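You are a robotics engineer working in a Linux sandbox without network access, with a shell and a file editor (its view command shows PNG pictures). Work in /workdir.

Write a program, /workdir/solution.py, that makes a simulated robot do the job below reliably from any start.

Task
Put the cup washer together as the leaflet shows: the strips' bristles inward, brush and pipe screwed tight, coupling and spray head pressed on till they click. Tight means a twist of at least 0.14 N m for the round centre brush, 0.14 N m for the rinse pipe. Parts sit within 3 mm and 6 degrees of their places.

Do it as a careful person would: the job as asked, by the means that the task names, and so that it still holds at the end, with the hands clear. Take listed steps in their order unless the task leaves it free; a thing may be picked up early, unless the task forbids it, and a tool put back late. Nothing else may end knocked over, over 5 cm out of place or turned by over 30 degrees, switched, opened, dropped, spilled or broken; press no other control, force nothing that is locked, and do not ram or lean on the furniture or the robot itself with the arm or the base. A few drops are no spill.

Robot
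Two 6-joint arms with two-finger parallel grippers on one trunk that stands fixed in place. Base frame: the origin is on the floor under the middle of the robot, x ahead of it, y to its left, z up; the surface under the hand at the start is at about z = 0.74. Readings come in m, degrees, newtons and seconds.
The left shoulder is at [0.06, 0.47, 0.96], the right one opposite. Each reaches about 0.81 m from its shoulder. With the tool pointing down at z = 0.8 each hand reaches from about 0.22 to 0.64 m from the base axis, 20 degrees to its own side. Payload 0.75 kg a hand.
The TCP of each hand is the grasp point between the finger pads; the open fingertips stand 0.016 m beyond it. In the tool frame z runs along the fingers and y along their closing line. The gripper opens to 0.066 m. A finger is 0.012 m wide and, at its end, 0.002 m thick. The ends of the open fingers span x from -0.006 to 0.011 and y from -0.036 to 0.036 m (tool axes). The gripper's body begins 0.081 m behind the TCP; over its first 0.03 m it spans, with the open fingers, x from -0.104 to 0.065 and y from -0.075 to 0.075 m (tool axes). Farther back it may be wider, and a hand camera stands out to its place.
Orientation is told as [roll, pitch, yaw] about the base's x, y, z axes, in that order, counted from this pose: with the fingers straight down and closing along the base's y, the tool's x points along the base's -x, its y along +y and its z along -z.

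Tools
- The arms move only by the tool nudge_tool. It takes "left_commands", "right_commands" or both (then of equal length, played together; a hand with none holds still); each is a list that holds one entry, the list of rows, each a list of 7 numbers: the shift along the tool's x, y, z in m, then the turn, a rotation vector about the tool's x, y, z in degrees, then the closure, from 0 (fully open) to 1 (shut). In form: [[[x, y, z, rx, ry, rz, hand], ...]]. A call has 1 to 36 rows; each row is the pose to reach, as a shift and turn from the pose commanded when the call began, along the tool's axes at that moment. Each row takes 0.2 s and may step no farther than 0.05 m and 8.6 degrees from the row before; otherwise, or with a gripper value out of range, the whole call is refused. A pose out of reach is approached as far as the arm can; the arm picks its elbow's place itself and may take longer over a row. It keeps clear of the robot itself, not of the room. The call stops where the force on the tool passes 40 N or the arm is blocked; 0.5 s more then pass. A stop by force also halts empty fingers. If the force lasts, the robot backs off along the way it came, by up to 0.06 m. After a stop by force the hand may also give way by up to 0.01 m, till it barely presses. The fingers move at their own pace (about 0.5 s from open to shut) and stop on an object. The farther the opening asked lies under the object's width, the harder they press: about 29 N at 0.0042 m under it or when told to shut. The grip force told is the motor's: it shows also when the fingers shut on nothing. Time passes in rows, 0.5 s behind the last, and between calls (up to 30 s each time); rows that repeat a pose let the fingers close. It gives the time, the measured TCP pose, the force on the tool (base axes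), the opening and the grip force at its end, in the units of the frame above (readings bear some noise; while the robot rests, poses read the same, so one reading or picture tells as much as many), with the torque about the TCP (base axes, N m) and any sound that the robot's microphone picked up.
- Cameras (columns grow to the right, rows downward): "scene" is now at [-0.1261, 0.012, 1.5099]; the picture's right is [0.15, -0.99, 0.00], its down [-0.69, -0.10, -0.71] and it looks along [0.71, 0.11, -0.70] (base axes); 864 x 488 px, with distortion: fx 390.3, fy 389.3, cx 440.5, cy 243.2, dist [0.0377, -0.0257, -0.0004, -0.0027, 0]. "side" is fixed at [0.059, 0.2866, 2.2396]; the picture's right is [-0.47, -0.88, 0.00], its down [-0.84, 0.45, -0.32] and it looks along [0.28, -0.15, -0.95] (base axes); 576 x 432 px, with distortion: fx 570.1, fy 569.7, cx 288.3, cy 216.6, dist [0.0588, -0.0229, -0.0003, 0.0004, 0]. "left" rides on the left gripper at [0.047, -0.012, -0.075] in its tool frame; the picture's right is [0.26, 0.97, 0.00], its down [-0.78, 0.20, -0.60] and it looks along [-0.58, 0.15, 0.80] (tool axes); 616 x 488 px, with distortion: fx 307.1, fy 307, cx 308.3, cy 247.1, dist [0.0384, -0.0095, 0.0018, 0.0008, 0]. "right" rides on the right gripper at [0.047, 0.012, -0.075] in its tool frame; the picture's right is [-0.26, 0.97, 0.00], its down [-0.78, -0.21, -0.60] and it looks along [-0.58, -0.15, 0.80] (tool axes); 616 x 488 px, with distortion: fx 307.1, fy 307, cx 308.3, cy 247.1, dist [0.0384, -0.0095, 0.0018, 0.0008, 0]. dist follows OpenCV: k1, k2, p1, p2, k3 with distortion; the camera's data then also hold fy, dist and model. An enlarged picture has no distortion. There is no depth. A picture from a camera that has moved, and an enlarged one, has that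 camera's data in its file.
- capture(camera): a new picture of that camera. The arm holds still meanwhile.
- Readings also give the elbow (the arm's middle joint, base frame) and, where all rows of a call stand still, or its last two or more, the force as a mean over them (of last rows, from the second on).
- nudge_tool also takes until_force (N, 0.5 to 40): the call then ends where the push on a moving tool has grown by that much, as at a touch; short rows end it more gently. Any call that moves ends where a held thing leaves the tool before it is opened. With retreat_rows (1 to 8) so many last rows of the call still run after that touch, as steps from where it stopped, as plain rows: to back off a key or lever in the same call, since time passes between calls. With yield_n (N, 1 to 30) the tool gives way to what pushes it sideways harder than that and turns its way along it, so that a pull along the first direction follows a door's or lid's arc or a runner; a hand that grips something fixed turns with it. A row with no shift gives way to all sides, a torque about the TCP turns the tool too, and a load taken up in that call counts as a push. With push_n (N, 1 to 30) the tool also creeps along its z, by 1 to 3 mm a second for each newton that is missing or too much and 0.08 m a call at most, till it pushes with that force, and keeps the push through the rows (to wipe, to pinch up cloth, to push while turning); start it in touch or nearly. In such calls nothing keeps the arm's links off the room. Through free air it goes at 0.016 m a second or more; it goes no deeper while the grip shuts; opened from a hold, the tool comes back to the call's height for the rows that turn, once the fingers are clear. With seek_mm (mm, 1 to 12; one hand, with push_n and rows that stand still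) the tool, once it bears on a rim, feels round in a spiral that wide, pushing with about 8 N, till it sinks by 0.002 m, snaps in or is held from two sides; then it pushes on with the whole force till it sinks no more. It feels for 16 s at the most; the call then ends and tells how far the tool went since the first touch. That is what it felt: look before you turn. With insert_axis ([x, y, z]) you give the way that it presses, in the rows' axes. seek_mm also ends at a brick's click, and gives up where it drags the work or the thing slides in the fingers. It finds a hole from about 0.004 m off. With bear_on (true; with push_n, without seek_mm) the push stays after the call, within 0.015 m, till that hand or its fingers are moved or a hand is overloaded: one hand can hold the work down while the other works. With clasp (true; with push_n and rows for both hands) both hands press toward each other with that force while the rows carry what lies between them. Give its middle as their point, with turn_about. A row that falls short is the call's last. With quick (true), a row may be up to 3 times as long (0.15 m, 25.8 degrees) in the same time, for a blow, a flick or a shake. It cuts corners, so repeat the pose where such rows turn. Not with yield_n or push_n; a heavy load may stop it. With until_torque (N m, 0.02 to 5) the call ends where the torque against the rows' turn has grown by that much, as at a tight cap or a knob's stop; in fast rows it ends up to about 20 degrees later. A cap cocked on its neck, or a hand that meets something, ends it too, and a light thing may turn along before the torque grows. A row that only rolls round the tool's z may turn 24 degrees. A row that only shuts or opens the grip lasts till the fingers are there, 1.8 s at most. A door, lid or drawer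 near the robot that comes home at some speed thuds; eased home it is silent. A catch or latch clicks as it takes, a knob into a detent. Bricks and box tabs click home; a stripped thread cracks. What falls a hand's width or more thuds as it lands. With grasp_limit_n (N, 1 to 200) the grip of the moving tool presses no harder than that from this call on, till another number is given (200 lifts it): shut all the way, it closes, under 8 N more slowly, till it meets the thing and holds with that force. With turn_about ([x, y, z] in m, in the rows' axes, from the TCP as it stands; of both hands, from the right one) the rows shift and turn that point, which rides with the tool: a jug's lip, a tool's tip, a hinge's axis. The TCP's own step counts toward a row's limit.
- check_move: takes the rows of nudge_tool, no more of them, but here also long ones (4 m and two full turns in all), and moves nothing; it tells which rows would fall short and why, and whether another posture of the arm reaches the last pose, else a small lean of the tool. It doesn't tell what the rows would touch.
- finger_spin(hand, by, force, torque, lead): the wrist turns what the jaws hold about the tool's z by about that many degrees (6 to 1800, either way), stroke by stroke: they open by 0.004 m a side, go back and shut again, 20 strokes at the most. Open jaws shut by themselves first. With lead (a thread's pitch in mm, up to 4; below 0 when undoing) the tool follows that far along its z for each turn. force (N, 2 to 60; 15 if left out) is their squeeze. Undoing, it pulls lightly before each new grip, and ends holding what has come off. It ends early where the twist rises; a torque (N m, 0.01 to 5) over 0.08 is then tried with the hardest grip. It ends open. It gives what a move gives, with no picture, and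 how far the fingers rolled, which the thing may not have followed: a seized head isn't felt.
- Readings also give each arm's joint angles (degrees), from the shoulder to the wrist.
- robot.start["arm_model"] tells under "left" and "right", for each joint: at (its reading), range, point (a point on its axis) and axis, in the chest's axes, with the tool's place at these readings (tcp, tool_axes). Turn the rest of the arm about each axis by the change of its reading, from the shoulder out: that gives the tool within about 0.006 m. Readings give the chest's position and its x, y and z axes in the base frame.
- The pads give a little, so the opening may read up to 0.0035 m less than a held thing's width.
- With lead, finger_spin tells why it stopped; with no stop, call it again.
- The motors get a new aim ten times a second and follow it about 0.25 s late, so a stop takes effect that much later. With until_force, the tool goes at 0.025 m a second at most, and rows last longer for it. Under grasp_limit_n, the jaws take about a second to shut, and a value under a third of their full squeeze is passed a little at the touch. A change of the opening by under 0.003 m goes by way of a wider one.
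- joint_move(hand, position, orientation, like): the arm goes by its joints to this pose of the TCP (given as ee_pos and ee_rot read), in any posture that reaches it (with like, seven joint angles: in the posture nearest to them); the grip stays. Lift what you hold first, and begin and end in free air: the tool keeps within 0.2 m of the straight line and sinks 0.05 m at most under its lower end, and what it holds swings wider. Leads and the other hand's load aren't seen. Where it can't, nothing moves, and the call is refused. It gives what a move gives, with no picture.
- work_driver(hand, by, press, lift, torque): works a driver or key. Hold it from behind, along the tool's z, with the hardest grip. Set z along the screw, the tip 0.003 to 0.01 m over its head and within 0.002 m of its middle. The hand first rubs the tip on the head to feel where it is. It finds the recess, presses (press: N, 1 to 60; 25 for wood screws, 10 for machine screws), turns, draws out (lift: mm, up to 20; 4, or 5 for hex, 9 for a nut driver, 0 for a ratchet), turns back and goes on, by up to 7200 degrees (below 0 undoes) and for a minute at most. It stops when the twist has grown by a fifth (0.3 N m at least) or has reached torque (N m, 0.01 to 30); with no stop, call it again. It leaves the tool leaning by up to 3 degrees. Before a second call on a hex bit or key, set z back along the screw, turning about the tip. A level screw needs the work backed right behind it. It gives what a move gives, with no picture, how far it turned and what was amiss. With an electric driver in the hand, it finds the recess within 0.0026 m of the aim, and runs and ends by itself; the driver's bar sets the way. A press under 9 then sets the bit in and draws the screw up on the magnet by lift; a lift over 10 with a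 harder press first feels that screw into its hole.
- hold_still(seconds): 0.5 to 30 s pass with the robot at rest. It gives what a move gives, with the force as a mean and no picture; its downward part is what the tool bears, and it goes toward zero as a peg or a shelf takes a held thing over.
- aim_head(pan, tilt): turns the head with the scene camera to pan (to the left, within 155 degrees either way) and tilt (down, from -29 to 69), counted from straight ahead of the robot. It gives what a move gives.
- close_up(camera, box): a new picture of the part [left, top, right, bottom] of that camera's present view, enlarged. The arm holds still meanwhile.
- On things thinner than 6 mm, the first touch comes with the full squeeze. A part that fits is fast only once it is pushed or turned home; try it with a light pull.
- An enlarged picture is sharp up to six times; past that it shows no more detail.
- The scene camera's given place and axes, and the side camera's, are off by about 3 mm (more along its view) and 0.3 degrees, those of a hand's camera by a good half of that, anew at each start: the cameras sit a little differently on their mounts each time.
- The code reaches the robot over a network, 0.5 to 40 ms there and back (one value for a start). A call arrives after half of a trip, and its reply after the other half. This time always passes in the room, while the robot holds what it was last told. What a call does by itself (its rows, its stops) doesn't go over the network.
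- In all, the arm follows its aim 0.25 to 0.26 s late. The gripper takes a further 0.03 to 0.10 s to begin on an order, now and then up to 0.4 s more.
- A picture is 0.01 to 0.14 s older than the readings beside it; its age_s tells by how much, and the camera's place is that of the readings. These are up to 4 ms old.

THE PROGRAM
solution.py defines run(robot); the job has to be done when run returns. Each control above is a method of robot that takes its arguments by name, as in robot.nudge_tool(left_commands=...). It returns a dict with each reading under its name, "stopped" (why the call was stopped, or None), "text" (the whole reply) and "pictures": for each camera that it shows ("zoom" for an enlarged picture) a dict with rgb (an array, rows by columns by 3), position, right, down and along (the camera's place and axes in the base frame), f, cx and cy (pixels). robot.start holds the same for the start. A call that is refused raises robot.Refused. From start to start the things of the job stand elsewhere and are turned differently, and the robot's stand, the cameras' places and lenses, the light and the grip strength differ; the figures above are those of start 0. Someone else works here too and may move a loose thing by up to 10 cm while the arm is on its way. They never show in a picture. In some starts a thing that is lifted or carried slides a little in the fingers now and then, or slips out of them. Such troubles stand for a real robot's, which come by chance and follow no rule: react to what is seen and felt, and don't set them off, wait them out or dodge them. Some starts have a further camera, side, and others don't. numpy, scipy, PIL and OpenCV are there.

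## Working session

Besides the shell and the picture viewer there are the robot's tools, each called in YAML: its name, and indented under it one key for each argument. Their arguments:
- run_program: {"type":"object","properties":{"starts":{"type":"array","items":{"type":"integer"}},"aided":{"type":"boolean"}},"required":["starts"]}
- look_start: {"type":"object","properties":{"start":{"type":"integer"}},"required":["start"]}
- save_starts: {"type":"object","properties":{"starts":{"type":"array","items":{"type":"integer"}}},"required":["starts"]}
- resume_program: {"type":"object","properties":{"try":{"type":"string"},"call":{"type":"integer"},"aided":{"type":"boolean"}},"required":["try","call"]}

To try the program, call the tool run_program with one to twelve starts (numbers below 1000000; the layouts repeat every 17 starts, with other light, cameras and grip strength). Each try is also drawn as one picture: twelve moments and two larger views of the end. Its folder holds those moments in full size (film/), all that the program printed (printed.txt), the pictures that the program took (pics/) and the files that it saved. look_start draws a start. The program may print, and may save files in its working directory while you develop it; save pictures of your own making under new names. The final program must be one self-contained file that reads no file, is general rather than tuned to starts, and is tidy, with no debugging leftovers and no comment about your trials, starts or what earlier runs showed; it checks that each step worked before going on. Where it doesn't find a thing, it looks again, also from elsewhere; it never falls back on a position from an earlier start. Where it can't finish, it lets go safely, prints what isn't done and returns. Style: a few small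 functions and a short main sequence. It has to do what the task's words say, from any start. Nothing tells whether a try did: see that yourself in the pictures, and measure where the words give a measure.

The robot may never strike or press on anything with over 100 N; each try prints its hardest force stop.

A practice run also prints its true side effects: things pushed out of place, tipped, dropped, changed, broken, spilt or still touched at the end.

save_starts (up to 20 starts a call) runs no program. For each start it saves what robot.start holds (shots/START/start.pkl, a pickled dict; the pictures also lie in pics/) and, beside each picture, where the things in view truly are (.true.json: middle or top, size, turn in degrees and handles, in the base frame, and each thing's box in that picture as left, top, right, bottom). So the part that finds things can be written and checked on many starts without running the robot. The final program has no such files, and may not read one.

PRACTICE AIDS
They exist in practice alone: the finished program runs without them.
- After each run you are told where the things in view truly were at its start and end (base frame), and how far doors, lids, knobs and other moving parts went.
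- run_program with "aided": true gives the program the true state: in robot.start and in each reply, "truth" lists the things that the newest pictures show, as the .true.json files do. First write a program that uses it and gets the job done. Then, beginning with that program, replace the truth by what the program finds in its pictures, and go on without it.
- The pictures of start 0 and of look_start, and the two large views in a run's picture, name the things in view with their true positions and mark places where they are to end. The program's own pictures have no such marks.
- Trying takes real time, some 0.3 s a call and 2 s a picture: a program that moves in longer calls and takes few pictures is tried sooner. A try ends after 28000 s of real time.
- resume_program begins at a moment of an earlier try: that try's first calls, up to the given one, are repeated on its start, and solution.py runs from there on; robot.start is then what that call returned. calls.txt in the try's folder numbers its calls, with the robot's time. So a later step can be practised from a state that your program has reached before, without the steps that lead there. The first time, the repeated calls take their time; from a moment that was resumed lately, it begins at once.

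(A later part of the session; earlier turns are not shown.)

```bash
cd /workdir && cat dev/10_geometry.py dev/20_fit.py
```

```text
"""Assemble the cup washer as its leaflet shows."""
import contextlib
import itertools
from dataclasses import dataclass

import cv2
import numpy as np
from scipy.spatial import ConvexHull
from scipy.spatial.transform import Rotation

MM = 0.001
TABLE = 0.74
UP = np.array([0.0, 0.0, 1.0])


# ---------------------------------------------------------------- poses (4 x 4 matrices)

def turn(x=0.0, y=0.0, z=0.0):
    """The pose that turns by this rotation vector, in degrees."""
    pose = np.eye(4)
    pose[:3, :3] = cv2.Rodrigues(np.radians(np.array([x, y, z], float)))[0]
    return pose


def shift(x=0.0, y=0.0, z=0.0):
    pose = np.eye(4)
    pose[:3, 3] = x, y, z
    return pose


def inv(pose):
    out = np.eye(4)
    out[:3, :3] = pose[:3, :3].T
    out[:3, 3] = -out[:3, :3] @ pose[:3, 3]
    return out


def apply(pose, points):
    return np.asarray(points) @ pose[:3, :3].T + pose[:3, 3]


def rotvec(pose):
    return Rotation.from_matrix(pose[:3, :3]).as_rotvec(degrees=True)


def twist(step, pivot):
    """The motion that turns by step[3:] degrees about pivot and shifts by step[:3]."""
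    return shift(*(pivot + step[:3])) @ turn(*step[3:]) @ shift(*-pivot)


def gap(start, end, pivot=None):
    """The step, in base axes and about pivot, whose twist leads from one pose to another."""
    pivot, motion = start[:3, 3] if pivot is None else pivot, end @ inv(start)
    return np.r_[apply(motion, pivot) - pivot, rotvec(motion)]


def bearing(vector):
    return np.degrees(np.arctan2(vector[1], vector[0]))


def wrap(angle, period=360.0):
    return (angle + period / 2) % period - period / 2


def norm(vector):
    return np.linalg.norm(vector, axis=-1)


def unit(vector):
    return vector / (norm(vector)[..., None] + 1e-12)


# ---------------------------------------------------------------- shapes, and fitting them to pictures

class Shape:
    """Edges and solids of a thing in its own frame. The builders take millimetres."""

    def __init__(self):
        self.samples = np.zeros((0, 10))
        self.tubes, self.hulls, self.clouds = [], [], []

    def _edge(self, points, tangents, radius, facing):
        for r in sorted({radius, -radius}):
            rows = np.c_[points * MM, tangents, 0 * points + facing, np.full(len(points), r * MM)]
            self.samples = np.vstack([self.samples, rows])
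        return self

    def circle(self, r, z, at=(0, 0), cut=0.0, rounded=False):
        """A level rim with a chamfer or a rounding: cut is above zero for an upper rim, below zero for a lower one."""
        rim = ring_of(24 + 6 * round(r / 4))
        along, facing = np.cross(UP, rim), unit(rim + np.sign(cut) * UP)
        if rounded:
            return self._edge((r - abs(cut)) * rim + (*at, z - cut), along, abs(cut), facing)
        self._edge(r * rim + (*at, z - cut), along, 0, facing * (cut > 0))
        return self._edge((r - abs(cut)) * rim + (*at, z), along, 0, facing * (cut < 0)) if cut else self

    def line(self, start, end, radius=0.0, facing=(0, 0, 0)):
        """A straight edge; with a radius, the outlines of a rod, or of its quarter that faces one way."""
        way = np.subtract(end, start, dtype=float)
        count = int(2 + 2 * np.sqrt(norm(way)))
        points = start + np.outer((np.arange(count) + 0.5) / count, way)
        return self._edge(points, np.tile(unit(way), (count, 1)), radius, unit(np.array(facing, float)))

    def tube(self, r, low, high, at=(0, 0), bore=0.0):
        self.tubes.append(np.array([*at, r, bore, low, high]) * MM)
        self.clouds.append(np.vstack([r * ring_of(24) + (*at, z) for z in (low, high)]) * MM)
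        return self

    def drum(self, r, low, high, at=(0, 0), bore=0.0, top=0.0, foot=0.0, rounded=False):
        """A tube with its outlines and rims; top and foot are the cuts of its rims."""
        self.tube(r - top / 3, low + foot / 3, high - top / 3, at, bore)
        self.line((*at, low + foot + 0.5), (*at, high - top - 0.5), r)
        self.circle(r, low, at, -foot).circle(r, high, at, top, rounded)
        return self.circle(bore, high, at) if bore else self

    def hull(self, corners):
        self.clouds.append(np.array(corners) * MM)
        self.hulls.append(np.unique(ConvexHull(self.clouds[-1]).equations.round(6), axis=0))
        return self

    def box(self, low, high, place=np.eye(4), edges=False):
        corners = apply(place, list(itertools.product(*zip(low, high))))
        for a, b in itertools.combinations(range(8 * edges), 2):
            if a ^ b in (1, 2, 4):
                self.line(corners[a], corners[b])
        return self.hull(corners)

    def corners(self, pose=np.eye(4)):
        return apply(pose, np.vstack(self.clouds))

    def outline(self, eye):
        """Points and tangents of all edges as they would be seen from eye, and which of them exist from there."""
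        points, tangents, facing, radius = np.split(self.samples, (3, 6, 9), axis=1)
        across = unit(np.cross(tangents, eye - points))
        toward = np.cross(across, tangents)
        sine = radius / np.maximum(np.abs(((eye - points) * toward).sum(1, keepdims=True)), 2 * np.abs(radius) + 1e-6)
        bulge = radius * (across * np.sqrt(1 - sine ** 2) + toward * sine)
        shown = np.where(radius == 0, unit(eye - points), unit(bulge) - 0.68 * facing)
        return points + bulge, tangents, (shown * facing).sum(1) >= 0

    def hides(self, points, eye):
        """Which points lie behind the solids, seen from eye."""
        way, far = unit(eye - points) + 1e-9, norm(eye - points)
        depth = np.zeros(len(points))
        for x, y, r, bore, low, high in self.tubes:
            ends = np.sort((np.array([low, high]) - points[:, 2:]) / way[:, 2:], 1).clip(0, far[:, None])
            offset, flat = points[:, :2] - (x, y), (way[:, :2] ** 2).sum(1)
            middle = -(offset * way[:, :2]).sum(1) / flat
            for radius, sign in ((r - 0.2 * MM, 1), (bore and bore + 0.2 * MM, -1)):
                half = np.sqrt(np.maximum(middle ** 2 - ((offset ** 2).sum(1) - radius ** 2) / flat, 0))
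                depth += sign * (np.minimum(ends[:, 1], middle + half) - np.maximum(ends[:, 0], middle - half)).clip(0)
        for planes in self.hulls:
            slope = way @ planes[:, :3].T
            cross = -(points @ planes[:, :3].T + planes[:, 3] + 0.1 * MM) / slope
            leave = np.minimum(np.where(slope > 0, cross, np.inf).min(1), far)
            depth += (leave - np.where(slope < 0, cross, 0).max(1).clip(0)).clip(0)
        return depth > 1.2 * MM

    def distance(self, points):
        """About how far the points are from the solids; below zero inside."""
        nearest = np.full(points.shape[:-1], np.inf)
        for x, y, r, bore, low, high in self.tubes:
            radial = norm(points[..., :2] - (x, y))
            sideways = np.maximum(radial - r, bore - radial if bore else -1)
            nearest = np.minimum(nearest, np.maximum(sideways, np.maximum(low - points[..., 2], points[..., 2] - high)))
        for planes in self.hulls:
            nearest = np.minimum(nearest, (points @ planes[:, :3].T + planes[:, 3]).max(-1))
        return nearest


def ring_of(count):
    angles = np.linspace(0, 2 * np.pi, count, endpoint=False)
    return np.c_[np.cos(angles), np.sin(angles), 0 * angles]


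class View:
    """An enlarged picture, its camera's pose (x right, y down, z along) and the (shape, pose) pairs in the way."""

    def __init__(self, picture):
        self.f, self.centre = picture["f"], np.array([picture["cx"], picture["cy"]])
        self.rgb = np.ascontiguousarray(picture["rgb"], np.uint8)
        self.size = np.array(self.rgb.shape[1::-1])
        self.pose = shift(*picture["position"])
        self.pose[:3, :3] = Rotation.from_matrix(np.c_[picture["right"], picture["down"], picture["along"]]).as_matrix()
        self.name, self.given, self.doubt, self.hand, self._blurred, self._slants = None, self.pose, None, None, {}, {}

    def project(self, points):
        local = apply(inv(self.pose), points)
        return self.f * local[..., :2] / np.maximum(local[..., 2:], 1e-3) + self.centre

    def slopes(self, points):
        """How the pixels of the points change as these move."""
        local = apply(inv(self.pose), points)[:, :, None]
        return (self.pose[:3, :2].T - local[:, :2] / local[:, 2:] * self.pose[:3, 2]) * self.f / local[:, 2:]

    def on_plane(self, pixels, z):
        flat = (np.asarray(pixels, float) - self.centre) / self.f
        rays, eye = flat @ self.pose[:3, :2].T + self.pose[:3, 2], self.pose[:3, 3]
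        return eye + rays * (z - eye[2]) / np.minimum(rays[..., 2:], -1e-3)

    def frames(self, pixels, margin=5):
        return ((pixels > margin) & (pixels < self.size - 1 - margin)).all(-1)

    def shows(self, points, bodies=()):
        """Which points are in the picture and hidden neither by the bodies nor by the camera's own hand."""
        seen = self.frames(self.project(points))
        for shape, pose in (*bodies, *([(self.hand[0], self.pose @ self.hand[1])] if self.hand else [])):
            seen[seen] = ~shape.hides(apply(inv(pose), points[seen]), apply(inv(pose), self.pose[:3, 3]))
        return seen

    def silhouette(self, shape, pose, shrink=1):
        mask = np.zeros(self.size[::-1] // shrink, np.uint8)
        for cloud in shape.clouds:
            pixels = np.clip(self.project(apply(pose, cloud)) / shrink, -9999, 9999)
            cv2.fillConvexPoly(mask, cv2.convexHull(pixels.round().astype(np.int32)), 1)
        return mask

    def blurred(self, blur):
        if blur not in self._blurred:
            self._blurred[blur] = cv2.GaussianBlur(self.rgb.astype(np.float32), (0, 0), blur)
        return self._blurred[blur]

    def agreement(self, pixels, normals, blur=1.0):
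        """Near 1 where a clear edge with that normal lies, about 0 on plain or patterned ground."""
        if blur not in self._slants:
            dy, dx = np.gradient(np.sqrt(self.blurred(1.0) + 15), axis=(0, 1))
            slant = np.dstack([(dx * dx - dy * dy).sum(-1), 2 * (dx * dy).sum(-1)])
            slant = slant / ((dx * dx + dy * dy).sum(-1, keepdims=True) + 0.02)
            self._slants[blur] = cv2.GaussianBlur(slant, (0, 0), blur - 0.5)
        x, y = np.moveaxis(normals, -1, 0)
        return (sample(self._slants[blur], pixels) * np.stack([x * x - y * y, 2 * x * y], -1)).sum(-1) * self.frames(pixels)

    def contrast(self, pixels, normals, blur):
        """How sharply the colour changes across the normals, between 0 and 1."""
        reach = normals * max(blur, 0.8)
        a, b = sample(self.blurred(blur), pixels + reach), sample(self.blurred(blur), pixels - reach)
        step = norm(a - b) / np.sqrt(norm(a + b) + 60)
        return step / (step + 1.0)


def sample(image, pixels):
    """The image's values at a table of pixels."""
    return cv2.remap(image, pixels.astype(np.float32), None, cv2.INTER_LINEAR, borderMode=cv2.BORDER_REPLICATE)


def visible_edges(shape, pose, view, others=()):
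    """Places, pixels and picture normals of the shape's edges that the view shows."""
    points, tangents, keep = shape.outline(apply(inv(pose), view.pose[:3, 3]))
    points, tangents = apply(pose, points), tangents @ pose[:3, :3].T
    keep[keep] = view.shows(points[keep], ((shape, pose), *others))
    pixels = view.project(points[keep])
    along = unit(view.project(points[keep] + tangents[keep] * 1e-4) - pixels)
    return points[keep], pixels, along[:, ::-1] * (1, -1)


def edge_offsets(view, pixels, normals, spread):
    """How far along its normal each edge is found in the picture, and with what weight."""
    blur = float(np.clip(round(spread / 3), 0.7, 2))
    steps = np.arange(-2.5 * spread - 1.5, 2.5 * spread + 1.6, blur * 0.7)
    rows = pixels[:, None] + steps[:, None] * normals[:, None]
    side = normals[:, None, ::-1] * (1.5, -1.5) * blur
    power = sum(view.contrast(rows + k * side, normals[:, None], blur) for k in (-1, 0, 1)) / 3
    before, here, after = power[:, :-2], power[:, 1:-1], power[:, 2:]
    peaks = steps[1:-1] + (steps[1] - steps[0]) * (after - before) / (2 * np.maximum(2 * here - before - after, 1e-6))
    weight = ((here > before) & (here >= after)) * here ** 3 * np.exp(-0.5 * (peaks / spread) ** 2)
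    total = weight.sum(1)
    return (weight * peaks).sum(1) / (total + 1e-9), total / (total + 0.015)


def doubt_of(sigmas, axes=np.eye(3)):
    """The covariance of a step that is uncertain by so many millimetres along and degrees about the axes."""
    basis = np.kron(np.eye(2), axes)
    return basis * np.maximum(np.multiply(sigmas, [MM] * 3 + [1] * 3), 1e-6) ** 2 @ basis.T


def repivot(doubt, offset):
    """The covariance of a step, told about a pivot that lies elsewhere by offset."""
    change = np.eye(6)
    change[:3, 3:] = np.radians(np.cross(np.eye(3), offset)).T
    return change @ doubt @ change.T


@dataclass
class Fit:
    pose: np.ndarray
    share: float  # of the visible edges that were found
    doubt: np.ndarray


def fit(shape, pose, view, doubt, pivot, others=(), prior=None, spreads=(8, 6, 4, 3, 2, 1.5, 1.5)):
    """Move the shape till its edges lie on those in the view; doubt tells how far, about pivot, it may be from prior."""
    prior = pose if prior is None else prior
    state, stiffness = gap(prior, pose, pivot), np.linalg.inv(doubt)
    for spread in spreads:
        points, pixels, normals = visible_edges(shape, pose, view, others)
        if len(points) == 0:
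            return Fit(prior, 0.0, doubt)
        offsets, found = edge_offsets(view, pixels, normals, spread)
        slope = np.einsum("ni,nij->nj", normals, view.slopes(points))
        jacobian = np.c_[slope, np.radians(np.cross(points - pivot - state[:3], slope))]
        weight = found / (1 + (offsets / spread) ** 2) / (spread ** 2 * (1 + len(points) / 60))
        matrix = stiffness + jacobian.T @ (jacobian * weight[:, None])
        state = state + np.linalg.solve(matrix, jacobian.T @ (offsets * weight) - stiffness @ state)
        pose = twist(state, pivot) @ prior
    matches = 0.4 * found * (np.abs(offsets) < spread) + 0.6 * view.agreement(pixels[None], normals[None])[0]
    return Fit(pose, matches.sum() / max(len(points), 30), np.linalg.inv(matrix))


def likely_steps(view, points, normals, doubt, pivot):
    """A few distinct steps about pivot, drawn by their doubt and then improved, at which some edges match well."""
    turning = np.radians(np.cross(np.eye(3), (points - pivot)[:, None])).swapaxes(1, 2)
    motions = np.concatenate([np.tile(np.eye(3), (len(points), 1, 1)), turning], 2)
    slopes = np.einsum("ni,nij->nj", normals, view.slopes(points) @ motions)
    stiffness, rng = np.linalg.inv(doubt), np.random.default_rng(0)

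    def draw(count, covariance):
        return rng.normal(size=(count, 6)) @ np.linalg.cholesky(covariance).T

    def score(steps):
        pixels = view.project(points + np.tensordot(steps, motions, (1, 2)))
        return view.agreement(pixels, normals, 2.0).mean(1) - 0.003 * (steps @ stiffness * steps).sum(1)

    steps = draw(6000, 2 * doubt)
    for keep, pixels in ((150, 6), (60, 5), (30, 3), (30, 2)):
        near = np.linalg.inv(4 * stiffness + slopes.T @ slopes / len(points) / pixels ** 2)
        trials = steps[np.argsort(-score(steps))[:keep], None] + np.vstack([np.zeros(6), draw(24, near)])
        steps = trials[range(keep), score(trials.reshape(-1, 6)).reshape(keep, -1).argmax(1)]
    chosen = []
    for step in steps[np.argsort(-score(steps))]:
        if all(np.abs(slopes @ (step - other)).mean() > 4 for other in chosen):
            chosen.append(step)
    return chosen[:3]


def search(shape, prior, view, doubt, pivot, others=()):
    """Fit a shape from its prior pose and, unless that finds most edges, from other likely poses too."""
    fits, (points, _, normals) = [fit(shape, prior, view, doubt, pivot, others)], visible_edges(shape, prior, view, others)
    if fits[0].share < 0.7 and len(points) > 10:
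        pick = np.linspace(0, len(points), min(len(points), 120), endpoint=False).astype(int)
        for step in likely_steps(view, points[pick], normals[pick], doubt, pivot):
            fits.append(fit(shape, twist(step, pivot) @ prior, view, doubt, pivot, others, prior, (5, 4, 3, 2, 1.5, 1.5)))
    return max(fits, key=lambda result: result.share)
```

```bash
cd /workdir && cat dev/25_shapes.py dev/30_kin.py
```

```text
# ---------------------------------------------------------------- the washer, its parts and the hand

POT, CAGE, SIEVE, STUD, NIPPLE = (-66, 0), (26, -54), (118, -52), (74, 0), (120.2, 54.2)
DECK = 34


def washer_shape():
    shape = Shape().box((-146.8, -78.8, 7), (146.8, 78.8, DECK - 1.2))
    corners = np.array([(-143.3, -75.3, 0), (143.3, -75.3, 0), (143.3, 75.3, 0), (-143.3, 75.3, 0)])
    for (z, sign), k in itertools.product(((10.5, -1), (29, 1)), range(4)):
        shape.line(corners[k - 1] + z * UP, corners[k] + z * UP, 4.7, unit(corners[k - 1] + corners[k]) + sign * UP)
    shape.drum(64, DECK, 154, POT, 60).circle(11, 40, POT)
    shape.drum(15.5, DECK, 46.3, CAGE, 12.5, 0.8, rounded=True).drum(18.5, DECK, 42.2, SIEVE, 15.6, 0.8, rounded=True)
    shape.drum(12.8, DECK, 46, STUD).drum(4.5, 46, 59.3, STUD, top=1.2)
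    shape.drum(12.8, DECK, 39.8, NIPPLE).drum(7.1, 40, 58, NIPPLE, top=1.3)
    for k, side in itertools.product(range(4), (1, -1)):
        rib = [(56, 12.9), (50, 12.9), (50, 9.5), (47, 9.5), (47, 16), (56, 16)]
        rib = apply(shift(*POT, 152) @ turn(z=45 + 90 * k), [(x, side * y, 0) for x, y in rib])
        for a in (0, 3, 4):
            shape.line(rib[a], rib[a + 1])
    return shape


def pipe_on(shape, at=(0, 0), z=0):
    return shape.drum(13, z, z + 22, at).drum(7, z + 22, z + 125, at, top=1.4)


def rest_shape():
    shape = Shape().drum(12.8, 0, 18, bore=8.4, top=0.5)
    for k in range(4):
        shape.box((12, -3.5, 0), (45.6, 3.5, 6.5), turn(z=90 * k), edges=True)
    return shape


def hand_shape(opening, boxes=()):
    """The fingers, and some boxes of the hand's body, in the tool's frame."""
    shape, sections = Shape(), ((17, (0, 8), (0, 2)), (-52, (-28, 29), (3, 28)), (-81, (-20, 20), (3, 28)))
    for side in (1, -1):
        shape.hull([(x, side * (y + opening / 2 / MM), z) for z, xs, ys in sections for x in xs for y in ys])
    for corners in boxes:
        shape.box(*corners)
    return shape


WASHER, WASHER_WITH_PIPE = washer_shape(), pipe_on(washer_shape(), STUD, 46)
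TABLE_TOP = Shape().box((-2000, -2000, -50), (2000, 2000, 0)), shift(z=TABLE)
PLATFORM = Shape().box((-500, -700, 600), (180, 700, 838)), np.eye(4)  # that the arms stand on
BODY_BOXES = (((-30, -75, -108), (30, 75, -81)), ((30, -22, -100), (66, 22, -72)),
              ((-104, -24, -150), (-55, 24, -100)), ((-30, -32, -235), (30, 32, -120)))
BRISTLES = [(x, y * side, z) for x, y in ((3, 6.5), (20, 9)) for side in (1, -1) for z in (14, 114)]
SHAPES = {
    "cage": Shape().drum(12, 0, 38).circle(10.3, 38),
    "sieve": Shape().drum(15, 0, 5).drum(6, 5, 28, top=1.4),
    "coupling": Shape().drum(14, 0, 22, foot=0.5).drum(11, 22, 32).drum(5.8, 33.8, 56, bore=3.9),
    "brush": Shape().tube(26, 16, 110).drum(9, 0, 14).line((0, 0, 113), (0, 0, 121), 9).drum(13, 122, 151, top=1.3),
    "strip": Shape().box((-3.1, -11.9, 0), (3.1, 11.9, 140), edges=True).hull(BRISTLES),
    "ring": Shape().drum(68, 0, 34, bore=47, top=6.5, rounded=True),
    "pipe": pipe_on(Shape()),
    "sleeve": Shape().drum(12, 0, 26, bore=7.7),
    "rest": rest_shape(),
    "head": Shape().drum(12, 0, 22, top=7, foot=0.5, rounded=True).circle(7.3, 0),
    "nut": pipe_on(Shape()),
    "socket": Shape().tube(15.5, 0, 38),
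    "boss": Shape().tube(12.8, 0, 25),
    "nipple": Shape().tube(7.1, 0, 24),
}


# ---------------------------------------------------------------- the arms' kinematics

SHOULDER = {"left": np.array([0.06, 0.47, 0.96]), "right": np.array([0.06, -0.47, 0.96])}
UPPER, FORE, HAND, CRANK = 0.3059, 0.3, 0.1997, 11.31
DOWN = turn(y=180)
LOWEST, HIGHEST = np.array([-170, -95, 30, -120, 15, -168]), np.array([170, 68.5, 165, 120, 121, 168])
STIFFNESS = np.array([75, 265, 227, 56, 100, 60])  # N m per radian
DRAG = np.array([0.23, 0.6, 0.42, 0.1, 0.15, 0.22])  # degrees that a joint trails for its friction
WEIGHTS = np.array([[0, 0, 0], [3.5, 2.3, 0], [0, 2.3, 1.35], [0, 0, 0.42], [0, 0, 0.47], [0, 0, 0]])  # N m of level links


def chain(side, q):
    """The frames after each of the six joints, and that of the TCP."""
    links = (shift(*SHOULDER[side]) @ turn(z=q[0]), turn(y=q[1] + CRANK), shift(z=UPPER) @ turn(y=q[2] - CRANK),
             turn(z=q[3]), shift(z=FORE) @ turn(y=q[4]), turn(z=q[5]), shift(z=HAND))
    return list(itertools.accumulate(links, np.matmul))


def forward(side, q):
    return chain(side, q)[-1]


def inverse(side, pose):
    """Joint angles (degrees, elbow up) for a TCP pose or an array of them; too far gives a straight elbow."""
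    x, y, z = np.moveaxis(pose[..., :3, 3] - HAND * pose[..., :3, 2] - SHOULDER[side], -1, 0)
    far = np.minimum(np.sqrt(x * x + y * y + z * z), UPPER + FORE - 1e-6)
    inner = np.arccos(np.clip((UPPER ** 2 + far ** 2 - FORE ** 2) / (2 * UPPER * far), -1, 1))
    bend = np.arccos(np.clip((far ** 2 - UPPER ** 2 - FORE ** 2) / (2 * UPPER * FORE), -1, 1))
    heading, lean = np.arctan2(y, x), np.arctan2(np.hypot(x, y), z) - inner
    forearm = Rotation.from_euler("ZY", np.stack([heading, lean + bend], -1)).as_matrix()
    rest = np.swapaxes(forearm, -1, -2) @ pose[..., :3, :3]
    angles = (heading, lean, bend, np.arctan2(rest[..., 1, 2], rest[..., 0, 2]),
              np.arccos(np.clip(rest[..., 2, 2], -1, 1)), np.arctan2(rest[..., 2, 1], -rest[..., 2, 0]))
    return np.degrees(np.stack(angles, -1)) + (0, -CRANK, CRANK, 0, 0, 0)


def leeway(side, pose):
    """How many degrees the joints keep from their limits; below zero the pose is out of reach."""
    q = inverse(side, pose)
    return np.minimum(q - LOWEST, HIGHEST - q).min(-1)


def give(side, q, push):
    """By how many degrees the joints yield to the arm's weight while the TCP pushes with this force."""
    *frames, tcp = chain(side, q)
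    axes = np.array([frame[:3, k] for frame, k in zip(frames, (2, 1, 1, 2, 1, 2))])
    levers = axes @ np.cross(UP, [frames[1][:3, 2], frames[2][:3, 2], tcp[:3, 2]]).T
    torques = np.cross(axes, tcp[:3, 3] - np.array(frames)[:, :3, 3]) @ push - (levers * WEIGHTS).sum(1)
    return np.degrees(torques / STIFFNESS)


def pose_read(reply, side):
    pose = shift(*reply[side + "_ee_pos"])
    pose[:3, :3] = Rotation.from_euler("xyz", reply[side + "_ee_rot"], degrees=True).as_matrix()
    return pose @ DOWN


def nearest_side(point):
    return "left" if point[1] > 0 else "right"


def tool_at(point, heading, tilt):
    """The TCP pose whose fingers close level and lean by tilt toward heading."""
    return shift(*point) @ turn(z=heading) @ turn(y=180 - tilt)
```

```bash
cd /workdir && cat dev/40_arm.py dev/45_rig.py
```

```text
# ---------------------------------------------------------------- moving an arm

OPENING = 0.066
NO_PUSH = np.zeros(3)


class Trouble(Exception):
    """A step did not work."""


class Arm:
    """One soft arm. Its poses are true ones: the readings plus the joints' estimated offsets."""

    def __init__(self, robot, side):
        self.robot, self.side = robot, side
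        self.offset, self.bias, self.closure, self.clicked, self.hold = np.zeros(6), np.zeros(6), 0.0, False, None
        self.home = tool_at((0.28, np.copysign(0.55, SHOULDER[side][1]), 1.08), np.copysign(20, SHOULDER[side][1]), 0)
        self.update(robot.start)
        self.aim = self.read + give(side, self.read, NO_PUSH)

    def update(self, reply):
        self.reply, self.read = reply, inverse(self.side, pose_read(reply, self.side))
        self.width = reply[self.side + "_gripper_width"]
        self.clicked = self.clicked or "snap" in reply["text"]

    @property
    def pose(self):
        return forward(self.side, self.read + self.offset)

    def reset(self, pose):
        """Go to a pose by the joints, after which the commanded pose is known exactly."""
        angles = Rotation.from_matrix((pose @ DOWN)[:3, :3]).as_euler("xyz", degrees=True)
        self.update(self.robot.joint_move(hand=self.side, position=pose[:3, 3].tolist(), orientation=angles.tolist()))
        self.aim = inverse(self.side, pose)

    def send(self, aims, **options):
        """Play commanded joint angles as rows, with rows between where the steps are too long."""
        rows = []
        for before, aim in zip([self.aim, *aims], aims):
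            poses = [forward(self.side, q) for q in np.linspace(before, aim, 13 if norm(aim - before) > 9 else 2)]
            steps = np.array([gap(a, b) for a, b in zip(poses, poses[1:])])
            count = max(norm(steps[:, :3]).max() / 0.046, norm(steps[:, 3:]).max() / 8.2) * len(steps)
            rows += list(np.linspace(before, aim, int(count) + 2)[1:])
        for first in range(0, len(rows), 36):
            steps = [inv(forward(self.side, self.aim)) @ forward(self.side, q) for q in rows[first:first + 36]]
            commands = [[[*step[:3, 3].tolist(), *rotvec(step).tolist(), self.closure] for step in steps]]
            self.update(self.robot.nudge_tool(**{self.side + "_commands": commands}, **options))
            self.aim = rows[first:first + 36][-1]
            if self.reply["stopped"]:
                self.aim = self.read + give(self.side, self.read, NO_PUSH)
                if "until_torque" in options:
                    return
                raise Trouble(self.reply["stopped"])

    def follow(self, path, push=None):
        """Lead the joints along a path of true angles, aiming ahead by what weight, friction and a push take.

        Without a push the hand is in free air, and what the joints fall short teaches the bias.
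        """
        path, aims = np.array(path) - self.offset, []
        for before, q in zip([self.read, *path], path):
            way = np.clip((q - before) / 0.1, -1, 1)
            rest = q + give(self.side, q, NO_PUSH if push is None else push) + self.bias
            aims.append(rest + DRAG * way)
        self.send(aims + [aims[-1]] * 2 + [rest])
        if push is None:
            self.bias += 0.4 * np.clip(path[-1] - self.read, -1, 1) * np.abs(way)

    def track(self, goal, step=0.012):
        """The joint angles along the straight way to a pose."""
        start, way = self.pose, gap(self.pose, goal)
        count = int(max(norm(way[:3]) / step, norm(way[3:]) / 6)) + 1
        return [inverse(self.side, twist(way * (k + 1) / count, start[:3, 3]) @ start) for k in range(count)]

    def line(self, goal, step=0.012, push=None):
        self.follow(self.track(goal, step), push)

    def settle(self, goal, within=0.0012, tries=3):
        """Go to a pose, and again while the hand ends too far from it. Returns how far; height counts half."""
        for _ in range(tries):
            self.line(goal)
            if (miss := norm(gap(self.pose, goal)[:3] * (1, 1, 0.5))) < within:
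                break
        return miss

    def press(self, force, depth=0.001):
        """Push down with this force, from where the hand stands."""
        self.line(shift(z=-depth) @ self.pose, push=-force * UP)

    def relax(self):
        self.follow([self.read + self.offset], NO_PUSH)

    def grip(self, opening, limit=200):
        self.closure = float(np.clip(1 - opening / OPENING, 0, 1))
        self.send([self.aim] * 3, grasp_limit_n=limit)


# ---------------------------------------------------------------- cameras and calibration

SEEN = 0.38  # the least share of its edges by which a thing counts as seen
BLOCKS = {"left": [1, 1, 1.5, 3, 3, 3], "right": [1, 1, 1.5, 3, 3, 3],
          "left camera": [0.001] * 3 + [0.2] * 3, "right camera": [0.001] * 3 + [0.2] * 3,
          "scene camera": [0.003, 0.003, 0.005, 0.3, 0.3, 0.3], "washer": [0, 0, 0.0003, 0, 0, 0]}


class Rig:
    """The cameras, with a Kalman filter for the joints' offsets, the cameras' mounts and the washer's place."""

    def __init__(self, robot, arms):
        self.robot, self.arms = robot, arms
        self.state, self.covariance = np.zeros((len(BLOCKS), 6)), np.diag(np.ravel(list(BLOCKS.values())) ** 2)
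        self.lenses = {name: View(robot.start["pictures"][name]) for name in ("left", "right", "scene")}
        self.shape = WASHER
        self.mounts = {side: inv(pose_read(robot.start, side)) @ self.lenses[side].pose for side in arms}

    @property
    def washer(self):
        return shift(z=TABLE) @ shift(*self.state[-1, :3]) @ turn(*self.state[-1, 3:])

    def doubt(self, distance):
        """Allow for the washer to have slid by about this much."""
        self.covariance[-6:, -6:] += np.diag([distance, distance, 0, 0, 0, 300 * distance]) ** 2

    def place_washer(self, pose):
        self.state[-1, [0, 1, 5]] = *pose[:2, 3], bearing(pose[:3, 0])
        self.doubt(0.01)

    def true_camera(self, name, given, state):
        block = dict(zip(BLOCKS, state))
        if name in self.arms:
            read = self.arms[name].read
            given = forward(name, read + block[name]) @ inv(forward(name, read)) @ given
        return given @ twist(block[name + " camera"], np.zeros(3))

    def camera_in_hand(self, side):
        return self.mounts[side] @ twist(dict(zip(BLOCKS, self.state))[side + " camera"], np.zeros(3))

    def look(self, name, points=None, least=0.25):
        """An enlarged picture of some points, or of all that the camera sees."""
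        lens = self.lenses[name]
        if name in self.arms:
            lens.pose = self.arms[name].pose @ self.mounts[name]
        middle, half = lens.size / 2, lens.size / 2
        if points is not None:
            pixels = lens.project(points).clip(0, lens.size)
            half = half * np.clip((np.ptp(pixels, axis=0) / lens.size).max(), least, 1)
            middle = np.clip((pixels.min(0) + pixels.max(0)) / 2, half, lens.size - half)
        box = np.r_[middle - half, middle + half].round().astype(int).tolist()
        view = View(self.robot.close_up(camera=name, box=box)["pictures"]["zoom"])
        view.name = name
        view.pose = lens.pose = self.true_camera(name, view.given, self.state)
        if name in self.arms:
            view.hand = hand_shape(self.arms[name].width), inv(self.mounts[name])
        return view

    def expect(self, view):
        """How the washer's pose in the view, as a step about the camera, depends on the filter's state."""
        def seen(state):
            washer = shift(z=TABLE) @ shift(*state[-1, :3]) @ turn(*state[-1, 3:])
            return view.pose @ inv(self.true_camera(view.name, view.given, state)) @ washer
        steps = 1e-4 * np.eye(self.state.size).reshape(-1, *self.state.shape)
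        return np.array([gap(self.washer, seen(self.state + step), view.pose[:3, 3]) for step in steps]).T / 1e-4

    def learn(self, slopes, surprise, noise):
        """Update the filter; a great surprise means that the washer has slid."""
        if surprise @ np.linalg.solve(slopes @ self.covariance @ slopes.T + noise, surprise) > 25:
            note("surprise", surprise)
            self.doubt(0.01)
        gain = self.covariance @ slopes.T @ np.linalg.inv(slopes @ self.covariance @ slopes.T + noise)
        self.state += (gain @ surprise).reshape(self.state.shape)
        self.covariance -= gain @ slopes @ self.covariance
        self.covariance[:12, :12] += 0.02 ** 2 * np.eye(12)
        self.arms["left"].offset, self.arms["right"].offset = self.state[:2]

    def lock(self, view, others=()):
        """Fit the washer in a view, learn from it and set the view's pose by it; view.doubt is about the camera."""
        eye, slopes = view.pose[:3, 3], self.expect(view)
        wobble = doubt_of([0.8] * 3 + [0.25] * 3) * (1 if view.name in self.arms else 0.02)
        view.doubt = slopes @ self.covariance @ slopes.T + wobble
        found = search(self.shape, self.washer, view, 2.25 * np.diag(np.diag(view.doubt)), eye, others)
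        note("lock", view, self.shape, found.pose, found.share)
        if found.share > SEEN:
            self.learn(slopes, gap(self.washer, found.pose, eye), found.doubt + wobble)
            view.pose, view.doubt = self.washer @ inv(found.pose) @ view.pose, found.doubt
        return found.share > SEEN
```

```bash
cd /workdir && cat dev/50_plan.py
```

```text
# ---------------------------------------------------------------- the parts, and how to hold them

ALOFT = TABLE + 0.22
REACH = 0.596
GAPE = 0.016
PAD = np.array([0.003, 0, 0.007])  # the middle between the pads, in the tool's frame


@dataclass
class Kind:
    """How a kind of part is held and where it goes, in millimetres."""
    width: float  # between the fingers
    tips: float  # height of the fingertips on the part
    seat: tuple  # its foot in the washer's frame, when it is set down
    mouth: float = 0  # how far above that it begins to slide in
    shaft: float = 0  # how far it must come straight down before its mouth
    home: float = 0  # how much deeper it is pressed or screwed
    folds: int = 24  # how often it looks the same in one turn
    stand: float = 0  # how high above the table it is kept at first


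KINDS = {
    "cage": Kind(24, 19, (*CAGE, DECK), 12),
    "sieve": Kind(12, 11.5, (*SIEVE, DECK), 8),
    "coupling": Kind(28, 4, (*NIPPLE, 41), 17, home=1),
    "brush": Kind(26, 128, (*POT, 46), 10.5, 100, home=6, stand=16),
    "strip": Kind(24, 123, (*POT, DECK), 118, folds=1, stand=16),
    "ring": Kind(21, 12, (*POT, 146), 8, 20),
    "pipe": Kind(14, 85, (*STUD, 52), 7, home=6, stand=16),
    "sleeve": Kind(24, 6, (*STUD, 68), 103),
    "rest": Kind(26, 3.5, (*STUD, 94), 77, folds=4),
    "head": Kind(24, 3.5, (*STUD, 160), 11, home=3),
    "nut": Kind(26, 4, (*STUD, 46)),
    "socket": Kind(31, 3.5, (*CAGE, DECK)),
    "boss": Kind(25.6, 3.5, (*STUD, DECK)),
    "nipple": Kind(14.2, 11, (*NIPPLE, DECK)),
}
LEAFLET = ["cage", "sieve", "coupling", "brush", *["strip"] * 4, "ring", "pipe", "sleeve", "rest", "head"]


class Part:
    """A part is first loose, then seated, and done once it needs no more pressing or screwing."""

    def __init__(self, name, channel=0):
        self.name, self.kind, self.shape = name, KINDS[name], SHAPES[name]
        self.seat = shift(*MM * np.array(self.kind.seat))
        if name == "strip":
            self.seat = self.seat @ turn(z=45 + 90 * channel) @ shift(x=0.0542) @ turn(z=180)
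        self.pose, self.stand, self.seated, self.done = None, None, False, False
        self.spins = np.array([turn(z=360 * k / self.kind.folds) for k in range(self.kind.folds)])
        self.radius = norm(self.shape.corners()[:, :2]).max()

    @property
    def fallen(self):
        return self.pose[2, 2] < 0.7

    def grasps(self):
        """The TCP poses on the part, each with its strain and the width that it spans."""
        headings = {"strip": (0, 90, 180, 270), "rest": (45,), "ring": (90, 270)}.get(self.name, (0,))
        at = np.array([0.058 if self.name == "ring" else 0, 0, self.kind.tips * MM])
        tilts = range(-35, 36, 5) if self.name == "strip" else [*range(-50, 61, 10), 45]
        for heading in headings:
            width = MM * (6 if self.name == "strip" and heading % 180 else self.kind.width)
            if self.fallen:
                for tilt, back in itertools.product([*range(-140, -30, 10), *range(40, 150, 10)], (0, 3, 6, 9)):
                    yield tool_at(at + 0.006 * UP, heading, tilt) @ shift(*-PAD - back * MM * UP), abs(tilt) / 2 + 5 * back, width
            else:
                yield from ((pinch(at, heading, tilt), abs(tilt - 5), width) for tilt in tilts)


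@dataclass
class Hold:
    """A part in a hand: grasp is the TCP's pose on the part, spin the part's turn where it is put."""
    arm: Arm
    part: Part
    grasp: np.ndarray
    width: float
    spin: np.ndarray
    origin: np.ndarray = None  # where it was picked up

    @property
    def pose(self):
        return self.arm.pose @ inv(self.grasp)

    @property
    def load(self):
        """How far the part may hang below the TCP."""
        return self.grasp[2, 3]

    @property
    def firm(self):
        return abs(self.arm.width + 0.0015 - self.width) < 0.004


class Cell:
    """The robot and all that is known of the things on the table."""

    def __init__(self, robot):
        self.robot = robot
        self.arms = {side: Arm(robot, side) for side in SHOULDER}
        self.rig = Rig(robot, self.arms)
        self.parts = [Part(name, k) for k, name in enumerate(LEAFLET)]
        self.room, self.table = None, np.zeros(GRID.shape[:2], bool)
        self.decoys = []  # the names and poses of parts that a closer look did not confirm
        self.barred = []  # the names of hitches that no hand could take, each with the washer's place at that time
        self.caution = 0.0  # how much nearer than usual the washer is wanted for the present step

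    def want_nearer(self):
        self.caution = min(self.caution + 0.02, 0.08)

    def other(self, arm):
        return next(other for other in self.arms.values() if other is not arm)

    def held(self):
        return next((arm.hold for arm in self.arms.values() if arm.hold), None)

    def loose(self):
        return [part for part in self.parts if not part.seated]

    def seat(self, part):
        return self.rig.washer @ part.seat

    def fixture(self, name):
        """Something that is fast on the washer, as a part to take hold of."""
        part = Part(name)
        part.pose, part.done = self.seat(part), True
        return part

    def on_table(self, but=None):
        """The loose parts and the stands as (shape, pose) pairs."""
        stands = [part.stand for part in self.parts if part.stand]
        return [(part.shape, part.pose) for part in self.loose() if part is not but and part.pose is not None] + stands

    def bodies(self, but=None):
        return [(part.shape, self.seat(part)) for part in self.parts if part.seated and part is not but] + self.on_table(but)

    def solids(self, but=None):
        return [(WASHER, self.rig.washer), *self.bodies(but)]

    def hands(self, but=None):
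        return [(hand_shape(arm.width, BODY_BOXES), arm.pose) for side, arm in self.arms.items() if side != but]


def pinch(point, heading, tilt):
    """The TCP pose whose pads lie on the vertical through a point, with their lowest corner as high as the point."""
    pose = tool_at(point, heading, tilt) @ shift(*-PAD)
    return shift(z=point[2] - apply(pose, [(0, 0, 0.016), (0.008, 0, 0.016)])[:, 2].min()) @ pose


def block_points(low, high):
    """Points about a centimetre apart on the faces of a box (millimetres)."""
    points = np.array(list(itertools.product(*(np.linspace(a, b, int(2 + (b - a) / 14)) for a, b in zip(low, high)))))
    return points[((points == low) | (points == high)).any(1)]


BODY = MM * np.vstack([block_points(*corners) for corners in BODY_BOXES])


def hand_points(opening):
    """Points on the hand in the tool's frame, and the margin that each is to keep."""
    tips = [(0, 0, 16), (8, 0, 16), (0, 2, 16), (8, 2, 16)]
    finger = np.linspace(tips, [(-28, 3, -52), (29, 3, -52), (-28, 28, -52), (29, 28, -52)], 10).reshape(-1, 3) * MM
    points = np.vstack([finger + (0, opening / 2, 0), finger * (1, -1, 1) - (0, opening / 2, 0), BODY])
    return points, np.interp(points[:, 2], (-0.08, 0.016), (0.008, 0.0018))


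def clearance(poses, points, margins, bodies):
    """By how many times their margins (up to three) the points keep off the table and the bodies, for each pose."""
    points = points @ np.swapaxes(poses[:, :3, :3], 1, 2) + poses[:, None, :3, 3]
    nearest, lowest, highest = points[..., 2] - TABLE, points.min((0, 1)), points.max((0, 1))
    for shape, pose in (PLATFORM, *bodies):
        corners = shape.corners(pose)
        low, high = corners.min(0) - 0.025, corners.max(0) + 0.025
        if (low < highest).all() and (high > lowest).all():
            close = ((points > low) & (points < high)).all(-1)
            nearest[close] = np.minimum(nearest[close], shape.distance(apply(inv(pose), points[close])))
    return np.minimum(nearest / margins, 3).min(1)


def raised(side, poses, height):
    """The poses so much higher, and drawn toward the shoulder as far as the arm's length and the wrist's bend demand."""
    poses = shift(z=height) @ poses
    wrist = poses[..., :3, 3] - HAND * poses[..., :3, 2] - SHOULDER[side]
    inward, span = unit(wrist[..., :2]), norm(wrist[..., :2])[..., None]
    poses[..., :2, 3] -= inward * (span - np.sqrt(REACH ** 2 - wrist[..., 2:] ** 2)).clip(0)
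    for _ in range(12):
        bent = inverse(side, poses)[..., 4:5] > HIGHEST[4] - 0.1
        if not bent.any():
            break
        poses[..., :2, 3] -= 0.008 * inward * bent
    return poses


def heights(pose, load):
    """The steps of height from a pose to where the hand, with a load that hangs so far below it, clears everything."""
    climb = max(ALOFT + load - pose[2, 3], 0.02)
    return np.linspace(0, climb, int(climb / 0.025) + 2)


def comfort(side, poses, straight, opening, bodies, load):
    """How good it is to come down to each pose, straight for the last stretch; -inf where it can't be done."""
    slack = np.minimum(leeway(side, poses), leeway(side, shift(z=straight) @ poses))
    room, able, hand = np.full(len(poses), 3.0), slack > 0, hand_points(opening)
    for height in heights(poses[0], load):
        if able.any():
            above = raised(side, poses[able], height)
            room[able] = np.minimum(room[able], clearance(above, *hand, bodies)) * (leeway(side, above) > 0)
            able &= room > 1
    return np.where(able, np.minimum(slack, 15) / 5 + room - np.abs(inverse(side, poses)[:, 3]) / 60, -np.inf)


def pull(cell, part):
    """How far a part must be drawn straight up to come free of its stand or seat."""
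    in_seat = norm((part.pose - cell.seat(part))[:2, 3]) < 0.015
    return MM * (part.kind.mouth + part.kind.shaft if in_seat else 1.3 * part.kind.stand) + 0.015


def takes(cell, part, straight):
    """The holds by which a part can be taken, each with a score for every spin of the part."""
    for arm, (grasp, strain, width) in itertools.product(cell.arms.values(), part.grasps()):
        poses = part.pose @ part.spins @ grasp
        scores = comfort(arm.side, poses, straight, width + GAPE, cell.solids(part), grasp[2, 3]) - strain / 12
        if scores.max() > -np.inf:
            yield Hold(arm, part, grasp, width, np.eye(4)), scores


def best_hold(options):
    """The hold of the best (score, hold, spin) option, with its part turned by that spin; or None."""
    score, hold, spin = max(options, key=lambda option: option[0], default=(-np.inf, None, None))
    if score > -np.inf:
        hold.part.pose = hold.part.pose @ spin
        return hold
    return None


def hold_to_carry(cell, part, goal, straight=0.015):
    """The best way for one hand to take a part and bring it down on goal; or None."""
    options = []
    for hold, scores in takes(cell, part, pull(cell, part)):
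        poses = goal @ part.spins @ hold.grasp
        ends = comfort(hold.arm.side, poses, straight, hold.width + GAPE / 2, cell.solids(part), hold.load)
        hold.spin = part.spins[ends.argmax()]
        options.append((scores.max() + ends.max(), hold, part.spins[scores.argmax()]))
    return best_hold(options)


def hold_to_move(cell, part, motion=np.eye(4), staying=()):
    """The best way for one hand to take a part and lead it through a level motion, past the staying bodies; or None."""
    options = []
    for hold, scores in takes(cell, part, 0.02):
        side, starts = hold.arm.side, part.pose @ part.spins @ hold.grasp
        ends = comfort(side, motion @ starts, 0.02, hold.width + GAPE / 2, staying, 0.0)
        roll = np.abs(inverse(side, motion @ starts) - inverse(side, starts)).max(1)
        scores = np.where((leeway(side, motion @ starts) > 1) & (roll < 120), scores + ends, -np.inf)
        options.append((scores.max(), hold, part.spins[scores.argmax()]))
    return best_hold(options)


# ---------------------------------------------------------------- moving about

def rise(arm, load=0.0):
    arm.follow([inverse(arm.side, raised(arm.side, arm.pose, height)) for height in heights(arm.pose, load)[1:]])


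def swing(arm, goal):
    """The joint angles that lead to a pose, on a way that sinks no lower than its ends."""
    floor, end = min(arm.pose[2, 3], goal[2, 3]), inverse(arm.side, goal)
    start = arm.read + arm.offset
    poses = [forward(arm.side, q) for q in np.linspace(start, end, int(np.abs(end - start).max() / 15) + 2)[1:]]
    return [inverse(arm.side, raised(arm.side, pose, max(floor - pose[2, 3], 0))) for pose in poses]


def come_over(arm, goal, load=0.0):
    """Swing over a pose and come down to it."""
    top, *descent = [raised(arm.side, goal, height) for height in heights(goal, load)[::-1]]
    arm.follow(swing(arm, top) + [inverse(arm.side, pose) for pose in descent])


def park(arm):
    """Take the hand, with whatever it holds, out of the head camera's way."""
    load = arm.hold.load if arm.hold else 0.0
    if arm.pose[2, 3] < ALOFT + load - 0.005:
        rise(arm, load)
    if norm((arm.pose - arm.home)[:2, 3]) > 0.02:
        arm.follow(swing(arm, shift(z=max(ALOFT + load - arm.home[2, 3], 0)) @ arm.home))


def park_both(cell):
    for arm in sorted(cell.arms.values(), key=lambda arm: -arm.pose[2, 3]):
        park(arm)
```

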